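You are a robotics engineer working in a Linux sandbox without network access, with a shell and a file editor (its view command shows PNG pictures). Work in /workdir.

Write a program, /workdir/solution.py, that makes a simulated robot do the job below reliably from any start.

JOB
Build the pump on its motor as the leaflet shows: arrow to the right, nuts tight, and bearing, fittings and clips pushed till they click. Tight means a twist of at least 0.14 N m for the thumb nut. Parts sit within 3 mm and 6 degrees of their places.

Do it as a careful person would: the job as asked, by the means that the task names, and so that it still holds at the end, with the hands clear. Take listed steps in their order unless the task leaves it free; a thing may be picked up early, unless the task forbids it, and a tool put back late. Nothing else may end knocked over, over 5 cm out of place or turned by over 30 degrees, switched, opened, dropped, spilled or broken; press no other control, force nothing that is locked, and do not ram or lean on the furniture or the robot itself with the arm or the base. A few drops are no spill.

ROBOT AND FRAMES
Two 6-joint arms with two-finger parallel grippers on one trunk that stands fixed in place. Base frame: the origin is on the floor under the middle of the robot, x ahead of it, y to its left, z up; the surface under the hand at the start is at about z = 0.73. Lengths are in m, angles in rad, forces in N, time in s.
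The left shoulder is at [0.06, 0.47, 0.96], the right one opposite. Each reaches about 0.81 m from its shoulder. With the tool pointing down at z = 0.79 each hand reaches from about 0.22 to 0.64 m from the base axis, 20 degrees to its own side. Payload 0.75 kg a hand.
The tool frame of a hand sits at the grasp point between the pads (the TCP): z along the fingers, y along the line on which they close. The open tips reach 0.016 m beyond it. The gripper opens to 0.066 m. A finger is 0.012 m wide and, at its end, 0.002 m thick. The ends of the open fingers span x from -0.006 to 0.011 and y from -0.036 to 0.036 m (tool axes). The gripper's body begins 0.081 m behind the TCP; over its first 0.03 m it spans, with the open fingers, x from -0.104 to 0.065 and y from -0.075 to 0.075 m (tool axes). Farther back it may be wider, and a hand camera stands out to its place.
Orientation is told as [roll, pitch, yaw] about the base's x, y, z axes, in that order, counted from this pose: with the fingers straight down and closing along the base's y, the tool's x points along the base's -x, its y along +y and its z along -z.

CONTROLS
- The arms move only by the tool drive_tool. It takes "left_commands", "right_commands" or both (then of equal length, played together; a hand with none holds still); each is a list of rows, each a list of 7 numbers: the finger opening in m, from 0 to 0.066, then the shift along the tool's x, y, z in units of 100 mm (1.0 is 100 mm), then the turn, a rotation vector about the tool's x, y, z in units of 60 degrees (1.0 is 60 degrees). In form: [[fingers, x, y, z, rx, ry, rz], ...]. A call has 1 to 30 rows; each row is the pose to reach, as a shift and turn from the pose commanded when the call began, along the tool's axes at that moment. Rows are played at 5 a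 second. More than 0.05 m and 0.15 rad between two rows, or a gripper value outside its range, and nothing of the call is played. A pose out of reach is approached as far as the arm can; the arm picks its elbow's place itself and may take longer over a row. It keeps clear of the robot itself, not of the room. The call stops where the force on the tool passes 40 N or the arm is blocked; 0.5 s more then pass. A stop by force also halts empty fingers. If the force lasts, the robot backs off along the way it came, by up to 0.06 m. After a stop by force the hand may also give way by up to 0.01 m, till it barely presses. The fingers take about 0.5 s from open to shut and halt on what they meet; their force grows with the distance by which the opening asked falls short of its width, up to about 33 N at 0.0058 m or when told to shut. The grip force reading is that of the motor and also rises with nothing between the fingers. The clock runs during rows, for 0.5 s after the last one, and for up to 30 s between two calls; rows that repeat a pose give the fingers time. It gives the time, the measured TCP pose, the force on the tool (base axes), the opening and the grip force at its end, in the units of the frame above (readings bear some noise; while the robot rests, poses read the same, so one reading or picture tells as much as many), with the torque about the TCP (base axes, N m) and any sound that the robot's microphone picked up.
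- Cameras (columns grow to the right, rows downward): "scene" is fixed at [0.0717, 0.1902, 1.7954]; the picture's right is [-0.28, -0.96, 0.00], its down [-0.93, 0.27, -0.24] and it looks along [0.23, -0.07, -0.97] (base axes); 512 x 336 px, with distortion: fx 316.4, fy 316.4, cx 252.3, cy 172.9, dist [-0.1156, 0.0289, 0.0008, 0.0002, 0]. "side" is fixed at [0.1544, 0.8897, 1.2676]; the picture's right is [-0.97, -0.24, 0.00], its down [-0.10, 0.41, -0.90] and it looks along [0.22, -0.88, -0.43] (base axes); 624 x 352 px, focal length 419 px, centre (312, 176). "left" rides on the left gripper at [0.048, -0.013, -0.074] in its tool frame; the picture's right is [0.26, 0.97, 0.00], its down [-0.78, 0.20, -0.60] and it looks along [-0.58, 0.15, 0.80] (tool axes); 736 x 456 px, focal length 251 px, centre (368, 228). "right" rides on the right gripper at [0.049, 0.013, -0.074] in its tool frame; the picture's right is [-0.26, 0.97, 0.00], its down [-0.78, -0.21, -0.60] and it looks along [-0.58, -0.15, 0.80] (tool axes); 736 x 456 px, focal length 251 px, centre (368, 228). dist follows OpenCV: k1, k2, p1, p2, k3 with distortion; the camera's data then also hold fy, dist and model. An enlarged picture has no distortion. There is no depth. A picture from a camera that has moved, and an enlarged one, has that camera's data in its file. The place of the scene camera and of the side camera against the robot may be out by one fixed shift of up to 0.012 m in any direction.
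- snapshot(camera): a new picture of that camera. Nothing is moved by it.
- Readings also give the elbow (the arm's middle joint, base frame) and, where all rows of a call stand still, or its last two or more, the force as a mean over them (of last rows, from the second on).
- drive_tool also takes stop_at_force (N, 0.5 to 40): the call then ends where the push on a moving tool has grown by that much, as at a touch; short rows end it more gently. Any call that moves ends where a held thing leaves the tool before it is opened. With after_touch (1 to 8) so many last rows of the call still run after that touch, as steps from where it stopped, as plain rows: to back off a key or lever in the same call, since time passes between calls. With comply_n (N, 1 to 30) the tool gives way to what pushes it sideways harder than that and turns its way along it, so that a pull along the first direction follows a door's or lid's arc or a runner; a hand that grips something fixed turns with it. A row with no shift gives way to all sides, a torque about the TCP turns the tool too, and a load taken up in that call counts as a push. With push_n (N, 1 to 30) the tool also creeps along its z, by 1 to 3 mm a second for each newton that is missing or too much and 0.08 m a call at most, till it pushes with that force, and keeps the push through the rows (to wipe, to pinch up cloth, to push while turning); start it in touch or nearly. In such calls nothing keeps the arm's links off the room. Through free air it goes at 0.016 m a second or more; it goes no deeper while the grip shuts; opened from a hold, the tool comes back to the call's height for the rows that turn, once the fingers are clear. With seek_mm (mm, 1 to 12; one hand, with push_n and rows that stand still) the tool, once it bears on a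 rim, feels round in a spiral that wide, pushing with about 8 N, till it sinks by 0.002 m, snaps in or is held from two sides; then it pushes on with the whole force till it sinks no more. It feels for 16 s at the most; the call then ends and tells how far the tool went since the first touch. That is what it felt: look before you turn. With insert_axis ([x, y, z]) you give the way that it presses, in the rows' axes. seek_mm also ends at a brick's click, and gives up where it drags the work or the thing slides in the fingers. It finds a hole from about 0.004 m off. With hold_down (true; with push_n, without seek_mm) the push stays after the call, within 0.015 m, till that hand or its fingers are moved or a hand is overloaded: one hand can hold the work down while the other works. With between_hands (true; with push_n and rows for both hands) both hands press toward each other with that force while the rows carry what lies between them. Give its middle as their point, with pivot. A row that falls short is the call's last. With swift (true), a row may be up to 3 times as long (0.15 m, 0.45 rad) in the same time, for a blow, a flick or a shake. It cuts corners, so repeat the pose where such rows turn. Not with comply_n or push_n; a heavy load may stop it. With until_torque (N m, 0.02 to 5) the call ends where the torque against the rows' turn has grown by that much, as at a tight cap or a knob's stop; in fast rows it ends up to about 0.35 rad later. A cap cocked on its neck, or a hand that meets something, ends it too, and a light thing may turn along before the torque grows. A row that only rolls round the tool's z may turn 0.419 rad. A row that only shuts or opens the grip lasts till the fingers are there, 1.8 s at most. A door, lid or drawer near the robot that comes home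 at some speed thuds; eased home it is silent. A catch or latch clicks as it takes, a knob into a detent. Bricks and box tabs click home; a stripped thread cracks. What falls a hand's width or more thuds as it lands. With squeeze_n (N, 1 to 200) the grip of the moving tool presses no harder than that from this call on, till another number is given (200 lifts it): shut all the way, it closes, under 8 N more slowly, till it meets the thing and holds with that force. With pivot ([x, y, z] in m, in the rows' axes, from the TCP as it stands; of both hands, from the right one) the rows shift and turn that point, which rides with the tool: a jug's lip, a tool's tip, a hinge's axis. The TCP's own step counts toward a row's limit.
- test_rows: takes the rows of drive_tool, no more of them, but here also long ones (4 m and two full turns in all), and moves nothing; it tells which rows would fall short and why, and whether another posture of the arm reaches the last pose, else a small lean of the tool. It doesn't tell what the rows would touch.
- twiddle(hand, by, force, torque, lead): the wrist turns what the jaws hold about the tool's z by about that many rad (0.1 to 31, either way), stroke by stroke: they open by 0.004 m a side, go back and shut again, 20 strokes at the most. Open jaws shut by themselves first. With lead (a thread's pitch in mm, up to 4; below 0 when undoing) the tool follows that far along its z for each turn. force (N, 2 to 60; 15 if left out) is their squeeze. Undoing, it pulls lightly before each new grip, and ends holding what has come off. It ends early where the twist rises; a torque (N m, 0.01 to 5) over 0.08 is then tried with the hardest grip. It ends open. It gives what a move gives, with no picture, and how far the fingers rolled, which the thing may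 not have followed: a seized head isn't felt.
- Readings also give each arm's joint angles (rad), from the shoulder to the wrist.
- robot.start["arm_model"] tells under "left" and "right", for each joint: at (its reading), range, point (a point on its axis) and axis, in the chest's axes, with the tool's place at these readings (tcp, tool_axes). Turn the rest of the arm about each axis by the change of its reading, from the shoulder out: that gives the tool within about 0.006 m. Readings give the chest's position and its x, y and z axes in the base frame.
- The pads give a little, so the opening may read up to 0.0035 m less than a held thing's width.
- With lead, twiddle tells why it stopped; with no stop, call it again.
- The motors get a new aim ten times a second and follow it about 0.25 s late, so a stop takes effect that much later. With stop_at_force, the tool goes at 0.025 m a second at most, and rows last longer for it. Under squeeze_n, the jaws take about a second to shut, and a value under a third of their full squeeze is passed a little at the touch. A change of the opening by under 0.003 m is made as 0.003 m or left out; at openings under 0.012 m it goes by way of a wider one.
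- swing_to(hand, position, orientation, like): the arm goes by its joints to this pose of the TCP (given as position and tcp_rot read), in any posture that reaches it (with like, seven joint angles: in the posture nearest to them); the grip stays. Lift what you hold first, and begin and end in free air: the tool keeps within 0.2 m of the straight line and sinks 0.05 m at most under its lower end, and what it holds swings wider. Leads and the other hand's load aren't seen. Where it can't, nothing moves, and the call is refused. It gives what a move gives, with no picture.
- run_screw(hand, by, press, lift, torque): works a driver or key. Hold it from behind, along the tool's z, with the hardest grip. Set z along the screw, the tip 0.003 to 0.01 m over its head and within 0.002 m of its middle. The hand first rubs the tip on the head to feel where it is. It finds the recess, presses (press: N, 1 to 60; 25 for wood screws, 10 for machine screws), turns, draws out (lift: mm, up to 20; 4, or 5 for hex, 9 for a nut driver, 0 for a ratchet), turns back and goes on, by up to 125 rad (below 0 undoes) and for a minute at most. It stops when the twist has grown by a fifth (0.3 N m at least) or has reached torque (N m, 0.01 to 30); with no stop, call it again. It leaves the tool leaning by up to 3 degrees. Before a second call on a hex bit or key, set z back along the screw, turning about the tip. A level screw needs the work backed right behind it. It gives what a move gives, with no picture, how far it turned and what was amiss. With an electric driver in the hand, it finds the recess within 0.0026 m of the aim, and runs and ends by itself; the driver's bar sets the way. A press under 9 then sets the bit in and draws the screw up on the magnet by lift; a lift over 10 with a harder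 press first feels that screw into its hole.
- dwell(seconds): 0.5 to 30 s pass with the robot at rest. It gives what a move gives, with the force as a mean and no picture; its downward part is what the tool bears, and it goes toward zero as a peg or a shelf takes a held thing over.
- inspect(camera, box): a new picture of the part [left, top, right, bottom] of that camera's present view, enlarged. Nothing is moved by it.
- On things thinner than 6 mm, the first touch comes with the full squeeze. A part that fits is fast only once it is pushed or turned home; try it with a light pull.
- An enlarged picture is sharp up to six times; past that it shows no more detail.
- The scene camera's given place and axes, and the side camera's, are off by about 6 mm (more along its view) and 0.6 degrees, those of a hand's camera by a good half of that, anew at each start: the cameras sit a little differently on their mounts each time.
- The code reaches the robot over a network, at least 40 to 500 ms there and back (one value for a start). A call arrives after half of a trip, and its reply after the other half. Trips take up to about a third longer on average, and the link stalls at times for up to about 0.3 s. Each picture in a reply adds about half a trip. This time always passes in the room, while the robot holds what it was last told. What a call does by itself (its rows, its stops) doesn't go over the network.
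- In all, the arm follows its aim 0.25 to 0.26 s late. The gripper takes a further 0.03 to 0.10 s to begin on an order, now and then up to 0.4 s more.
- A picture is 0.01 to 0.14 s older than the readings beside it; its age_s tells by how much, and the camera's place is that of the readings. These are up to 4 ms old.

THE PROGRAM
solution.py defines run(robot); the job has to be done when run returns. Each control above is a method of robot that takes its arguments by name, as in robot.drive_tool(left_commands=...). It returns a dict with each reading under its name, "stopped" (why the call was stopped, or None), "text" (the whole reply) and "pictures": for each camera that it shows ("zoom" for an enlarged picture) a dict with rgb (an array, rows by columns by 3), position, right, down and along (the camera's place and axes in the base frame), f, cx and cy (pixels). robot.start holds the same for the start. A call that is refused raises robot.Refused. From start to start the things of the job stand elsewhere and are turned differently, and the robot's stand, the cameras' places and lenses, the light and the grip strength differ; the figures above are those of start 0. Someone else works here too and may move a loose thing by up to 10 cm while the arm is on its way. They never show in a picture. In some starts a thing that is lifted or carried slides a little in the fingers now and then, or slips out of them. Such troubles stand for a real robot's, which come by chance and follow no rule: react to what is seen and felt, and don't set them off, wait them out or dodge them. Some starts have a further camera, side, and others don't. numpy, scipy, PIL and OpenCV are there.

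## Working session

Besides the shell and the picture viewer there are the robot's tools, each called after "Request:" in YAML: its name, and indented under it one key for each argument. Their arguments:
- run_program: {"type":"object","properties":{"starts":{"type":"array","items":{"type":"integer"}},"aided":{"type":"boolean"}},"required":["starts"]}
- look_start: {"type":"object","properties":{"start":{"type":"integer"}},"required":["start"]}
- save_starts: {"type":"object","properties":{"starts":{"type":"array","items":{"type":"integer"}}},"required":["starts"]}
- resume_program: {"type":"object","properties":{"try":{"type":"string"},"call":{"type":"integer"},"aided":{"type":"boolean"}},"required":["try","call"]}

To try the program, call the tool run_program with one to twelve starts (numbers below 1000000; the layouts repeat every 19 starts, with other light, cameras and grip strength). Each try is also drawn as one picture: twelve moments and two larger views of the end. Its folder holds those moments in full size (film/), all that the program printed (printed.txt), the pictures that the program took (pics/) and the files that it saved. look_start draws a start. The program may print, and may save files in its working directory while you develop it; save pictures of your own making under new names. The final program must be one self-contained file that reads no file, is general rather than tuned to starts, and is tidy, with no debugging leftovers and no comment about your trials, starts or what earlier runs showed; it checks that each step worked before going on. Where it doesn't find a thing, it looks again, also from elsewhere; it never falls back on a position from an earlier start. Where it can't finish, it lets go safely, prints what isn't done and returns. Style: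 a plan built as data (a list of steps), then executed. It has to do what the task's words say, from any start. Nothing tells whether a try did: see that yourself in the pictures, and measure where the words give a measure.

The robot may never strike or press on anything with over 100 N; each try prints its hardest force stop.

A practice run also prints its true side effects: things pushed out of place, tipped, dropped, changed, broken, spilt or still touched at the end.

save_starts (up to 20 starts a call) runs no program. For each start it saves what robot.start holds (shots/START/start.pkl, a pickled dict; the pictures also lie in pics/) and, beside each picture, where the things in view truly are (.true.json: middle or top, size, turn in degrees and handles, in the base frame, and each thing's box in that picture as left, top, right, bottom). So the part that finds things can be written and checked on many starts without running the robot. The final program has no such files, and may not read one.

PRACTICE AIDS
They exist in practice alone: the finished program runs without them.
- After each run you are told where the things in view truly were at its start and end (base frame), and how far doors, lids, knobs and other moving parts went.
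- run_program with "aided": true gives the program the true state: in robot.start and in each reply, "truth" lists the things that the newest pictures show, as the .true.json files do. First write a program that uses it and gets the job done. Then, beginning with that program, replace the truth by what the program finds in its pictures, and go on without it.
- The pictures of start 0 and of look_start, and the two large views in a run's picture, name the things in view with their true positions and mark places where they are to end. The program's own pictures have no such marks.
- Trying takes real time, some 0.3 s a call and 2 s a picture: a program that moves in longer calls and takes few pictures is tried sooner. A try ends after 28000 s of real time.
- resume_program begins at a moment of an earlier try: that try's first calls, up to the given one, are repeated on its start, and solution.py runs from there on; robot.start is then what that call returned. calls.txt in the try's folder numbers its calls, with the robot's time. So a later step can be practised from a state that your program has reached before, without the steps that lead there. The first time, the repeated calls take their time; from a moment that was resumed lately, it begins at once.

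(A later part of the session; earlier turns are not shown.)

```bash
cd /workdir && ls src dev | head -200 && wc -l src/* && cat src/j_route.py
```

```text
dev:
__pycache__
base0.py
build.sh
cal0.pkl
cal3.pkl
cart.pkl
clicks.py
e1.py
e2.py
e3.py
e4.py
ed.py
env.py
final.py
final_057.py
final_066.py
finger.pkl
hook.py
last_dev.py
m.png
m2.png
mont.py
motors.pkl
o.sh
o1.txt
o2.txt
show.sh
side.pkl
src_051
src_057
src_079
sum.sh
t1.py
t10.py
t100.py
t11.py
t12.py
t13.py
t14.py
t15.py
t16.py
t17.py
t18.py
t19.py
t2.py
t20.py
t21.py
t22.py
t23.py
t24.py
t25.py
t26.py
t26b.py
t26c.py
t27.py
t28.py
t3.py
t30.py
t31.py
t32.py
t33.py
t34.py
t35.py
t36.py
t37.py
t38.py
t39.py
t4.py
t40.py
t41.py
t42.py
t43.py
t44.py
t45.py
t46.py
t47.py
t48.py
t49.py
t5.py
t50.py
t51.py
t52.py
t53.py
t54.py
t55.py
t56.py
t57.py
t58.py
t59.py
t6.py
t60.py
t61.py
t62.py
t63.py
t64.py
t65.py
t7.py
t8.py
t9.py
t90.py
t91.py
t92.py
t93.py
t94.py
t95.py
t96.py
v.sh
x_a.py
x_f.py
x_full.py
x_pick.py
x_s.py
x_survey.py
x_t.py

src:
a_head.py
b_geom.py
c_shape.py
d_view.py
e_models.py
f_kin.py
f_parts.py
g_arm.py
h_sight.py
i_bench.py
j_route.py
k_work.py
l_join.py
m_screw.py
n_plan.py
    34 src/a_head.py
    92 src/b_geom.py
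   154 src/c_shape.py
   192 src/d_view.py
   128 src/e_models.py
    64 src/f_kin.py
   167 src/f_parts.py
   282 src/g_arm.py
   154 src/h_sight.py
   263 src/i_bench.py
   248 src/j_route.py
   248 src/k_work.py
   312 src/l_join.py
   122 src/m_screw.py
    40 src/n_plan.py
  2500 total
# ---------------------------------------------------------------- choosing grasps and ways

RELAY_COST = 2.0
HEADROOM, RUNG, HOVER = 0.015, 0.02, 0.06
CARRY_LEVEL, LEVELS = TABLE + 0.04, (0.79, 0.85, 0.925, 1.0, 1.06)
SIDESTEPS = [np.append(way, rise) for reach in (0, 0.015, 0.04) for way in circle(reach, 8) for rise in (0.008, 0.025)]
RELAY_SPOTS = [(0.29, 0.0), (0.25, 0.1), (0.25, -0.1), (0.36, 0.28), (0.36, -0.28)]


def penalty(value, good, bad):
    """Nothing from `good` on, one at `bad`, and endless beyond it."""
    share = np.maximum((good - value) / (good - bad), 0)
    return np.where(share <= 1, share ** 2, np.inf)


def discomfort(arm, tools):
    """How ill each tool pose suits the arm; endless where it can't take it."""
    angles, (low, high) = arm.posture_for(tools), arm.limits()
    room = (np.minimum(angles - low, high - angles) / END_ROOM).min(axis=-1)
    return (2 * penalty(arm.linkage.slack(tools), 0.04, 0.005) + penalty(room, 4.5, 1.2)
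            + penalty(angles[..., 4], 0.6, 0.25) + np.nan_to_num(0.2 * angles[..., 3] ** 2 + 0.02 * angles[..., 5] ** 2))


def cheapest(costs):
    return tuple(int(k) for k in np.unravel_index(costs.argmin(), costs.shape))


def raised(pose, height):
    return shift(z=height) @ pose


def within_reach(arm, tool):
    """The pose, drawn level toward the shoulder if the arm needs that."""
    for _ in range(60):
        if arm.linkage.slack(tool) > 0.015:
            break
        tool = moved(tool, unit((arm.linkage.shoulder - tool[:3, 3]) * (1, 1, 0)) * 0.01)
    return tool


class Place:
    """Placements of a part, each with its symmetric twins, and what every arm's grasps cost at them. The hand
    leaves by the step `lift`, or with None back along its fingers."""

    def __init__(self, bench, arms, kind, poses, lift, play, things=None, grasps=None, final=False, daring=0.0,
                 twins=True):
        self.bench, self.arms, self.grasps, self.play, self.things = bench, arms, grasps or kind.grasps, play, things
        self.lift, self.daring = lift, daring
        self.poses, self.clouds = np.array(poses)[:, None] @ spins(kind.folds if twins else 1), {}
        self.tools = self.poses[None] @ np.array([inv(grasp.pose) for grasp in self.grasps])[:, None, None]
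        usable = self.tools[..., 2, 2] < 0.05
        tools = self.tools[usable]
        widths = np.broadcast_to(np.array([g.width + play for g in self.grasps])[:, None, None], usable.shape)[usable]
        lowest = (tools[:, 2, 3] - TABLE + (tools[:, 2, :3] @ PALM.vertices().T).min(axis=1) - PALM_MARGIN,
                  tools[:, 2, 3] - TABLE + (tools[:, 2, :3] @ fingers(0).vertices().T).min(axis=1)
                  - widths / 2 * np.abs(tools[:, 2, 1]))
        lean = np.arctan2(-tools[:, 2, 0], -tools[:, 2, 2])
        cost = (penalty(lowest[0], 0.02, 0.002) + penalty(lowest[1], 0.003, 0.001) + (lean - 0.35) ** 2
                + tools[:, 2, 1] ** 2 + 15 * final * np.maximum(np.abs(lean) - 0.73, 0) ** 2)
        for bad in bench.shunned:
            cost += 1.5 * ((np.linalg.norm(tools[:, :3, 3] - bad[:3, 3], axis=1) < 0.02)
                           & ((tools[:, :3, :3] * bad[:3, :3]).sum(axis=(1, 2)) > 2.8))
        usable[usable], tools, cost = np.isfinite(cost), tools[np.isfinite(cost)], cost[np.isfinite(cost)]
        self.cost = np.full((len(arms), *usable.shape), np.inf)
        lifted = tools @ shift(z=-HOVER) if lift is None else shift(*lift) @ tools
        for costs, arm in zip(self.cost, arms):
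            costs[usable] = cost + np.maximum(discomfort(arm, tools), (0.5 + final) * discomfort(arm, lifted))
        if final:
            self.cost += np.array([grasp.clumsy for grasp in self.grasps])[:, None, None]
        self.best, self.checked = self.cost.min(axis=3), set()

    def twin(self, stance):
        return int(self.cost[stance].argmin())

    def confirm(self, stance):
        """Adds the cost of nearby obstacles to the best twin of (arm, grasp, placement); true if that was known."""
        (a, g, m), s = stance, self.twin(stance)
        if (*stance, s) in self.checked:
            return True
        without = self.things[m] if self.things else None
        if without not in self.clouds:
            self.clouds[without] = self.bench.obstacles(without)
        tool, width, room = self.tools[g, m, s], self.grasps[g].width, np.inf
        lift = -HOVER * tool[:3, 2] if self.lift is None else self.lift
        approach = [*(lift * k / 3 for k in range(4)), *(lift + 0.025 * k * Z for k in range(1, 5))]
        for offset, play in [(0 * Z, -0.002), *((offset, self.play) for offset in approach)]:
            if room > -self.daring:
                room = min(room, self.bench.clearance(self.arms[a], moved(tool, offset), min(width + play, WIDEST),
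                                                      self.clouds[without]))
        self.cost[a, g, m, s] += (2 + 2000 * self.daring) * penalty(room, 0.005, 0.0003 - self.daring)
        self.best[stance] = self.cost[stance].min()
        self.checked.add((*stance, s))
        return False

    def describe(self, stance):
        """The stance's arm, grasp and pose of the part."""
        return self.arms[stance[0]], self.grasps[stance[1]], self.poses[stance[2], self.twin(stance)]

    def choice(self):
        """The cheapest stance of all, if there is one."""
        while np.isfinite(self.best.min()):
            stance = cheapest(self.best + np.array([grasp.cost for grasp in self.grasps])[:, None])
            if self.confirm(stance):
                return self.describe(stance)
        return None


class Leg:
    """One carry: which arm takes which thing by which grasp, and where it rests it if it can't go to its seat.
    In a tight spot on the table the hand comes and goes along its fingers, else from above."""

    def __init__(self, arm, grasp, pose, thing, rest=None, cost=0.0, daring=0.0):
        self.arm, self.grasp, self.pick, self.thing = arm, grasp, pose @ inv(grasp.pose), thing
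        self.rest, self.cost, self.daring = rest, cost, daring
        self.back = -self.pick[:3, 2] if daring and not thing.is_perched() else Z


def first_leg(source, seat, relays=None):
    """The first carry of the cheapest way from the source to the seat, with up to two rests on the table."""
    grip = np.array([grasp.cost for grasp in source.grasps])[:, None]
    while True:
        onward = [seat.best + grip]
        for _ in range(2 if relays else 0):
            resting = (relays.best + onward[-1].min(axis=2, keepdims=True)).min(axis=(0, 1)) + RELAY_COST
            onward.append(relays.best + resting + grip)
        totals = [source.best + costs.min(axis=2, keepdims=True) for costs in onward]
        rests = int(np.argmin([total.min() for total in totals]))
        if not np.isfinite(totals[rests].min()):
            return None
        stances = [(source, cheapest(totals[rests]))]
        for left in range(rests, -1, -1):
            a, g, _ = stances[-1][1]
            m = int(onward[left][a, g].argmin())
            stances.append((relays if left else seat, (a, g, m)))
            if left:
                stances.append((relays, (*cheapest(relays.best[..., m] + onward[left - 1].min(axis=2)), m)))
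        if all([place.confirm(stance) for place, stance in stances]):
            (_, start), (_, end) = stances[:2]
            return Leg(*source.describe(start), source.things[start[2]], relays.describe(end)[2] if rests else None,
                       totals[rests].min())


def relay_poses(bench, kind):
    """Resting poses on free spots of the table, no nearer to its edge than things were found."""
    spots = GRID[54:300:7, 220:-220:7, :2].reshape(-1, 2)
    spots = spots[spots[:, 0] > bench.nearest + 0.02]
    room = cKDTree(bench.obstacles()[:, :2]).query(spots)[0] - kind.radius
    costs = [np.linalg.norm(spots - wanted, axis=1) + 0.2 * penalty(room, 0.05, 0.008) for wanted in RELAY_SPOTS]
    return [shift(*spots[cost.argmin()], TABLE) @ yaw @ rest
            for cost in costs for rest in kind.rests for yaw in kind.yaws(rest)]


class Way:
    """Finds a hand's way to a pose: straight up, across over whatever lies between, and straight down."""

    def __init__(self, bench, arm):
        self.bench, self.arm, self.obstacles = bench, arm, bench.obstacles()
        hand = fingers(arm.opening).add(PALM)
        self.hand = (hand.add(arm.held.kind.shape, arm.held.pose) if arm.held else hand).vertices()

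    def probe(self, posture):
        arm, tool = self.arm, self.arm.tool_at(posture)
        return posture, apply(tool, self.hand), self.bench.clearance(arm, tool, arm.opening, self.obstacles, arm.held)

    def room(self, postures):
        def between(a, b):
            stride, least = np.linalg.norm(a[1] - b[1], axis=1).max(), min(a[2], b[2])
            if stride < 0.008 or least < 0 or a[2] + b[2] - stride > 2 * HEADROOM:
                return least
            middle = self.probe((a[0] + b[0]) / 2)
            return min(between(a, middle), between(middle, b))
        probes = [self.probe(posture) for posture in postures]
        return min(between(a, b) for a, b in zip(probes, probes[1:]))

    def lowest(self, tool):
        return apply(tool, self.hand)[:, 2].min()

    def sidestep(self, tool):
        """A step from a low pose after which the hand rises without catching under anything; None if none is needed."""
        def rooms(step):
            tools = np.array([moved(tool, offset) for offset in (step / 2, *(step + k * RUNG * Z for k in range(5)))])
            if np.isinf(discomfort(self.arm, tools[:2])).any():
                return -np.ones(len(tools))
            return np.array([self.bench.clearance(self.arm, pose, self.arm.opening, self.obstacles, self.arm.held)
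                             for pose in tools])
        if self.lowest(tool) > MOTOR_FOOT + 0.085 or rooms(0.025 * Z)[1:].min() > 0.002:
            return None
        step = min([*SIDESTEPS, -0.05 * tool[:3, 2]],
                   key=lambda step: np.maximum(0.005 - rooms(step), 0).sum() + 0.05 * norm(step[:2]))
        log("   SIDESTEP", step, rooms(0.025 * Z) * 1000, rooms(step) * 1000)
        return step if step[:2].any() else None

    def step_out(self):
        step = self.sidestep(self.arm.tool())
        if step is not None:
            self.arm.glide(moved(self.arm.tool(), step), 0.005, free=False)

    def climbs(self, goal):
        """The postures from either end up to the lowest level at which the way across is free."""
        arm, ways = self.arm, []
        tools, ends = (arm.tool(), goal), [arm.posture(), arm.posture_for(goal)]
        if np.isnan(ends).any():
            raise Setback("out of reach")
        tightest = np.clip([self.probe(end)[2] for end in ends], (-1, 0), HEADROOM)
        least = max(self.lowest(tool) for tool in tools) if arm.held else 0
        for level in (least, *(level for level in LEVELS if level > least)):
            rises = [level - self.lowest(tool) for tool in tools]
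            tops = [within_reach(arm, raised(tool, rise)) if rise > 0 else tool for tool, rise in zip(tools, rises)]
            try:
                up, down = ([end, *arm.line(tool, top, RUNG)] for end, tool, top in zip(ends, tools, tops))
            except Setback:
                continue
            spare = [self.room(part) - min(room, 0.5 * room) + 0.001 for part, room in zip((up, down), tightest)]
            ways.append((min(*spare, 0.5 * (self.room([up[-1], down[-1]]) - HEADROOM)), up, down))
            if ways[-1][0] >= 0:
                break
        spare, up, down = max(ways, key=lambda way: way[0], default=(-1, None, None))
        if spare < -0.005:
            raise Setback(f"no free way for the {arm.side} arm")
        return up, down

    def low(self, up, down):
        """The way across in short steps, sunk as near to the table as the things on it allow."""
        def depth(shaft):
            return len(list(itertools.takewhile(
                lambda posture: np.isfinite(posture).all() and self.probe(posture)[2] > HEADROOM, shaft[1:])))
        arm, level = self.arm, self.lowest(self.arm.tool_at(up[-1]))
        stride = np.linalg.norm(self.probe(up[-1])[1] - self.probe(down[-1])[1], axis=1).max()
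        shafts = [[top, *(arm.posture_for(raised(arm.tool_at(top), rung - self.lowest(arm.tool_at(top))))
                          for rung in np.arange(level - RUNG, CARRY_LEVEL - RUNG / 2, -RUNG))]
                  for top in np.linspace(up[-1], down[-1], int(1.2 * stride / RUNG) + 2)[1:-1]]
        shafts = [up[::-1], *shafts, down[::-1]]
        depths = [depth(shaft) for shaft in shafts]
        rungs = [len(up) - 1, *(min(depths[max(k - 1, 0):k + 3]) for k in range(len(shafts) - 1)), len(down) - 1]
        return [shaft[k] for shaft, a, b in zip(shafts, rungs, rungs[1:])
                for k in np.linspace(a, b, abs(b - a) + 1).round().astype(int)]


def travel(bench, arm, goal):
    """Takes the hand to the pose; with a load it goes slowly and low, so that what slips doesn't fall far."""
    way = Way(bench, arm)
    way.step_out()
    step = way.sidestep(goal)
    via = goal if step is None else moved(goal, step)
    up, down = way.climbs(via)
    postures = way.low(up, down) if arm.held else [*up[1:], up[-1], down[-1], *down[::-1]]
    if arm.follow(postures if step is None else [*postures, *arm.line(via, goal, 0.008)]):
        raise Setback(f"the {arm.side} arm was stopped on its way")
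```

```bash
cd /workdir && cat src/k_work.py
```

```text
# ---------------------------------------------------------------- looking round, picking up and putting down

PICK_PLAY, RELEASE_PLAY, DARING = 0.010, 0.005, 0.005
MOTOR_LOOKS = [(0, 0.45, 0.3), (0.6, 0.4, 0.24), (-0.6, 0.4, 0.24), (0, 0.75, 0.23), (1.2, 0.2, 0.24), (0, 0.45, 0.22)]
TABLE_LOOKS = [(0.42, 0.1, 0.3), (0.3, 0.12, 0), (0.3, 0.2, -0.3), (0.3, 0.42, 0), (0.42, 0.42, 0.3)]


class Workshop:
    """The two arms, their eyes and the table, with the moves that all steps share."""

    def __init__(self, robot):
        self.robot, self.errors = robot, Errors()
        self.arms = [Arm(robot, side, self.errors) for side in HANDS]
        self.eyes = Eyes(self.errors)
        self.bench = Bench(self.eyes)
        self.chance = np.random.default_rng(0)

    def parked(self, arm):
        return norm(arm.tool()[:3, 3] - PARKED[arm.side]) < 0.04

    def park(self, arm):
        if not self.parked(arm):
            travel(self.bench, arm, frame(FINGERS_DOWN, PARKED[arm.side]))

    def go(self, arm, tool):
        self.park(self.arms[arm is self.arms[0]])
        travel(self.bench, arm, within_reach(arm, tool))

    def look_at(self, arm, point, yaw=0.0, lean=0.45, distance=0.22):
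        """Brings the hand's camera to bear on the point, turned by `yaw` from the way the shoulder sees it."""
        axes = leaning(heading(point - arm.linkage.shoulder) + yaw * arm.outward, lean)
        ray = axes @ arm.camera[:3, :3] @ unit([0, -0.42, 1])
        self.go(arm, frame(axes, point - ray * distance - axes @ arm.camera[:3, 3]))

    def look_round(self, arm, point):
        """Scans the table round the point from above."""
        self.look_at(arm, np.append(point[:2], TABLE), lean=0.1, distance=0.33)
        arm.grip(WIDEST)
        self.bench.scan(arm)

    def calibrate(self):
        """Finds the fingers, the motor and the leaflet, and with them the errors of both arms."""
        for arm in self.arms:
            if arm.linkage.slack(arm.tool()) < 0.008:
                arm.unbend(PARKED[arm.side])
            self.park(arm)
            self.eyes.find_fingers(arm)
            arm.grip(WIDEST)
        for arm, y in itertools.product(self.arms, (0.05, 0.16, -0.04)):
            self.go(arm, frame(FINGERS_DOWN, (0.37, y * arm.outward, 1.06)))
            found = self.eyes.spot_motor(arm)
            if found is not None:
                break
        else:
            raise Setback("the motor can't be found")
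        self.errors.motor_guess = shift(*found[:2, 3], MOTOR_FOOT)
        glances = []
        for arm in self.arms:
            good = 0
            for look in MOTOR_LOOKS * 2:
                if good < len(MOTOR_LOOKS):
                    self.look_at(arm, apply(self.errors.motor(), 0.08 * Z), *look)
                    good += self.eyes.see_pump(arm, rough=good < 2).good
            if good < 3:
                raise Setback(f"the {arm.side} camera can't make out the motor")
            for y in (-0.05, 0.15):
                self.go(arm, frame(leaning(-0.26 * arm.outward, 0.7), (0.44, found[1, 3] + y * arm.outward, 1.04)))
                glances.append(self.bench.glance(arm))
        self.bench.find_leaflet(glances)

    def survey(self, wanted=None):
        """Looks over the table, from other places each time, or just till it finds a thing of the wanted kind."""
        for arm in sorted(self.arms, key=lambda arm: abs(arm.tool()[1, 3])):
            for x, y, lean in TABLE_LOOKS:
                stray = self.chance.uniform(-1, 1, 3) * (0.06, 0.1, 0.5) * (wanted is not None)
                self.go(arm, frame(leaning(stray[2] - 0.26 * arm.outward, lean),
                                   (x + stray[0], y * arm.outward + stray[1], 1.04)))
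                self.bench.scan(arm)
                if self.bench.of_kind(wanted):
                    return
        if wanted is None:
            self.bench.nearest = min([self.bench.nearest, *(thing.middle()[0] for thing in self.bench.things)])

    def search_pump(self, kind):
        """Looks with either hand for a part that has come to lie on the pump."""
        for arm in sorted(self.arms, key=self.parked):
            self.look_at(arm, apply(self.errors.motor(), 0.15 * Z), self.chance.uniform(-0.5, 0.5), 0.2, 0.2)
            if self.bench.search_pump(arm, kind):
                return

    def choose(self, kind, seats, lift):
        """The next carry for a part of this kind on its way to one of the seats."""
        for search in (self.survey, self.search_pump):
            if not self.bench.of_kind(kind):
                self.bench.fallen = kind
                search(kind)
        things = [thing for thing in self.bench.of_kind(kind) if thing.is_perched()] or self.bench.of_kind(kind)
        if not things:
            for thing in self.bench.things:
                thing.sure = False
            raise Impasse(f"no {kind.name} can be found")
        poses = [self.bench.resting(thing) for thing in things]
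        source = Place(self.bench, self.arms, kind, poses, HOVER * Z, PICK_PLAY, things)
        seat = Place(self.bench, self.arms, kind, seats, lift, RELEASE_PLAY, final=True)
        leg = first_leg(source, seat)
        if leg is None or leg.cost > RELAY_COST:
            relays = Place(self.bench, self.arms, kind, relay_poses(self.bench, kind), HOVER * Z, PICK_PLAY)
            leg = first_leg(source, seat, relays)
        return leg or self.makeshift(things[0], kind.makeshifts)

    def makeshift(self, thing, grasps, twins=True):
        """A way to get an ill-placed thing out at all, though the hand may brush what is beside it."""
        choice = Place(self.bench, self.arms, thing.kind, [self.bench.resting(thing)],
                       HOVER * Z if thing.is_perched() else None, PICK_PLAY, [thing], grasps, daring=DARING,
                       twins=twins).choice()
        if choice is None:
            self.bench.things.remove(thing)
            raise Impasse(f"there is no way to take the {thing.kind.name}")
        return Leg(*choice, thing, daring=DARING)

    def reach_round(self, leg):
        """Brings the open fingers round the thing; gives how far it is off their middle."""
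        arm, thing, kind = leg.arm, leg.thing, leg.thing.kind
        hold = inv(self.bench.resting(thing)) @ leg.pick
        self.go(arm, moved(leg.pick, HOVER * leg.back))
        arm.grip(leg.grasp.width + PICK_PLAY)
        self.bench.scan(arm, around=thing.middle(), radius=0.15)
        if thing not in self.bench.things:
            self.look_round(arm, thing.middle())
            raise Setback(f"the {kind.name} has been moved")
        self.bench.see(arm, thing)
        if self.bench.clearance(arm, thing.pose @ hold, arm.opening, self.bench.obstacles(thing)) < -0.002 - leg.daring:
            raise Setback(f"something is in the way of the {kind.name}")
        for height in (0.025, 0, 0, 0):
            if arm.glide(moved(thing.pose @ hold, height * leg.back)):
                raise Setback(f"the hand was stopped on its way to the {kind.name}")
            self.bench.see(arm, thing, 0.002)
            miss = apply(inv(arm.tool()) @ thing.pose @ hold, TIP) - TIP
            log("   miss", miss * 1000)
            if np.all(np.abs(miss) < (0.0015, 0.002, 0.0012)) or not height and norm(miss) > 0.012:
                break
        if np.any(np.abs(miss) > 0.004):
            raise Setback(f"the fingers don't get round the {kind.name}")
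        return miss[1] + leg.grasp.tip[1]

    def pick(self, leg):
        arm, thing, kind = leg.arm, leg.thing, leg.thing.kind
        log("LEG", kind.name, leg.arm.side, round(leg.grasp.lean / DEG), leg.rest is None or leg.rest[:3, 2:].T,
            round(leg.cost, 2), leg.thing.middle() * 1000, leg.daring)
        with self.bench.attempt(leg.pick):
            aside = self.reach_round(leg)
        pose = kind.twin(inv(arm.tool()) @ thing.pose, leg.grasp.pose)
        arm.grip(leg.grasp.width - kind.squash if kind.squash else 0)
        log("   grip", arm.opening)
        self.bench.things.remove(thing)
        arm.carry(Thing(kind, shift(y=-aside) @ pose, leg.grasp.width))
        Way(self.bench, arm).step_out()
        rise = max(MOTOR_FOOT + STUD_TOP + 0.03 - thing.middle()[2], 0.04) if thing.is_perched() else 0.04
        arm.glide(moved(arm.tool(), rise * leg.back))
        if not self.eyes.see_load(arm):
            raise Setback(f"the {kind.name} can't be made out in the fingers")
        log("   held", gap(arm.held.pose, pose) * KK, gap(arm.held.pose, leg.grasp.pose) * KK)

    def let_go(self, arm, play=RELEASE_PLAY):
        arm.grip(arm.held.width + play)
        held = arm.held
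        arm.carry(None)
        return Thing(held.kind, arm.tool() @ held.pose)

    def put_down(self, arm, pose):
        self.go(arm, raised(pose @ inv(arm.held.pose), 0.03))
        self.eyes.see_load(arm)
        arm.glide(raised(pose @ inv(arm.held.pose), -0.0005), 0.005, free=False)
        self.bench.enter(self.let_go(arm, PICK_PLAY))
        arm.glide(raised(arm.tool(), HOVER))

    def holder(self):
        return next((arm for arm in self.arms if arm.held), None)

    def stance(self, arm, poses, lift, play):
        """The best of the poses for the held part, turned as suits the hand; None if none will do."""
        choice = Place(self.bench, [arm], arm.held.kind, poses, lift, play, grasps=[arm.held],
                       daring=0.0018).choice()
        return None if choice is None else choice[2]

    def set_aside(self, arm):
        """Puts the held part on a free spot; from a little above it, if the fingers stand out below the part, and
        at worst just as it is held."""
        poses = relay_poses(self.bench, arm.held.kind)
        for height in (0, 0.005, 0.012, 0.025):
            pose = self.stance(arm, raised(poses, height), HOVER * Z, PICK_PLAY)
            if pose is not None:
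                return self.put_down(arm, pose)
        depth = max(TIP[2], apply(arm.held.pose, arm.held.kind.vertices)[:, 2].max())
        return self.put_down(arm, frame(FINGERS_DOWN, (*poses[0][:2, 3], TABLE + depth + 0.003)) @ arm.held.pose)

    def fetch(self, kind, seats, lift):
        """Gets a part into a hand in a grasp that suits a seat on the motor; gives that hand and that seat."""
        for _ in range(5):
            if not self.holder():
                leg = self.choose(kind, self.errors.motor() @ seats, lift)
                self.pick(leg)
                if leg.rest is not None:
                    self.put_down(leg.arm, leg.rest)
                    continue
            arm = self.holder()
            pose = self.stance(arm, self.errors.motor() @ seats, lift, RELEASE_PLAY)
            if pose is not None:
                return arm, inv(self.errors.motor()) @ pose
            self.set_aside(arm)
        raise Setback(f"the {kind.name} doesn't come to hand the right way")

    def regain(self):
        """After a setback: takes any push off the hands, and looks below one that has lost its part. What can't
        be made out in the fingers may be gone too, and is put down first."""
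        for arm in self.arms:
            arm.ease()
            if arm.has_lost() or arm.held and arm.held.unseen > 1:
                kind, last = arm.held.kind, apply(arm.tool(), arm.held.middle())
                (self.let_go if arm.has_lost() else self.set_aside)(arm)
                self.bench.fallen = kind
                self.look_round(arm, last)
                if norm((last - self.errors.motor()[:3, 3])[:2]) < 0.07:
                    self.search_pump(kind)

    def trouble_with(self, action):
        """Runs the action; gives the trouble that it met, if any."""
        try:
            action()
        except (*TROUBLES, self.robot.Refused) as trouble:
            setback(self, trouble)
            return trouble
        return None

    def persist(self, action, remedy=None, patience=10):
        """Repeats the action, with the remedy after each setback, till it goes through."""
        while trouble := self.trouble_with(action):
            self.trouble_with(remedy or self.regain)
            patience -= getattr(trouble, "weight", 1)
            if patience <= 0:
                raise Setback(str(trouble))

    def stand_down(self):
        """Puts down what a hand still holds and takes both hands out of the way."""
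        if self.holder():
            self.set_aside(self.holder())
        for arm in self.arms:
            self.park(arm)
```

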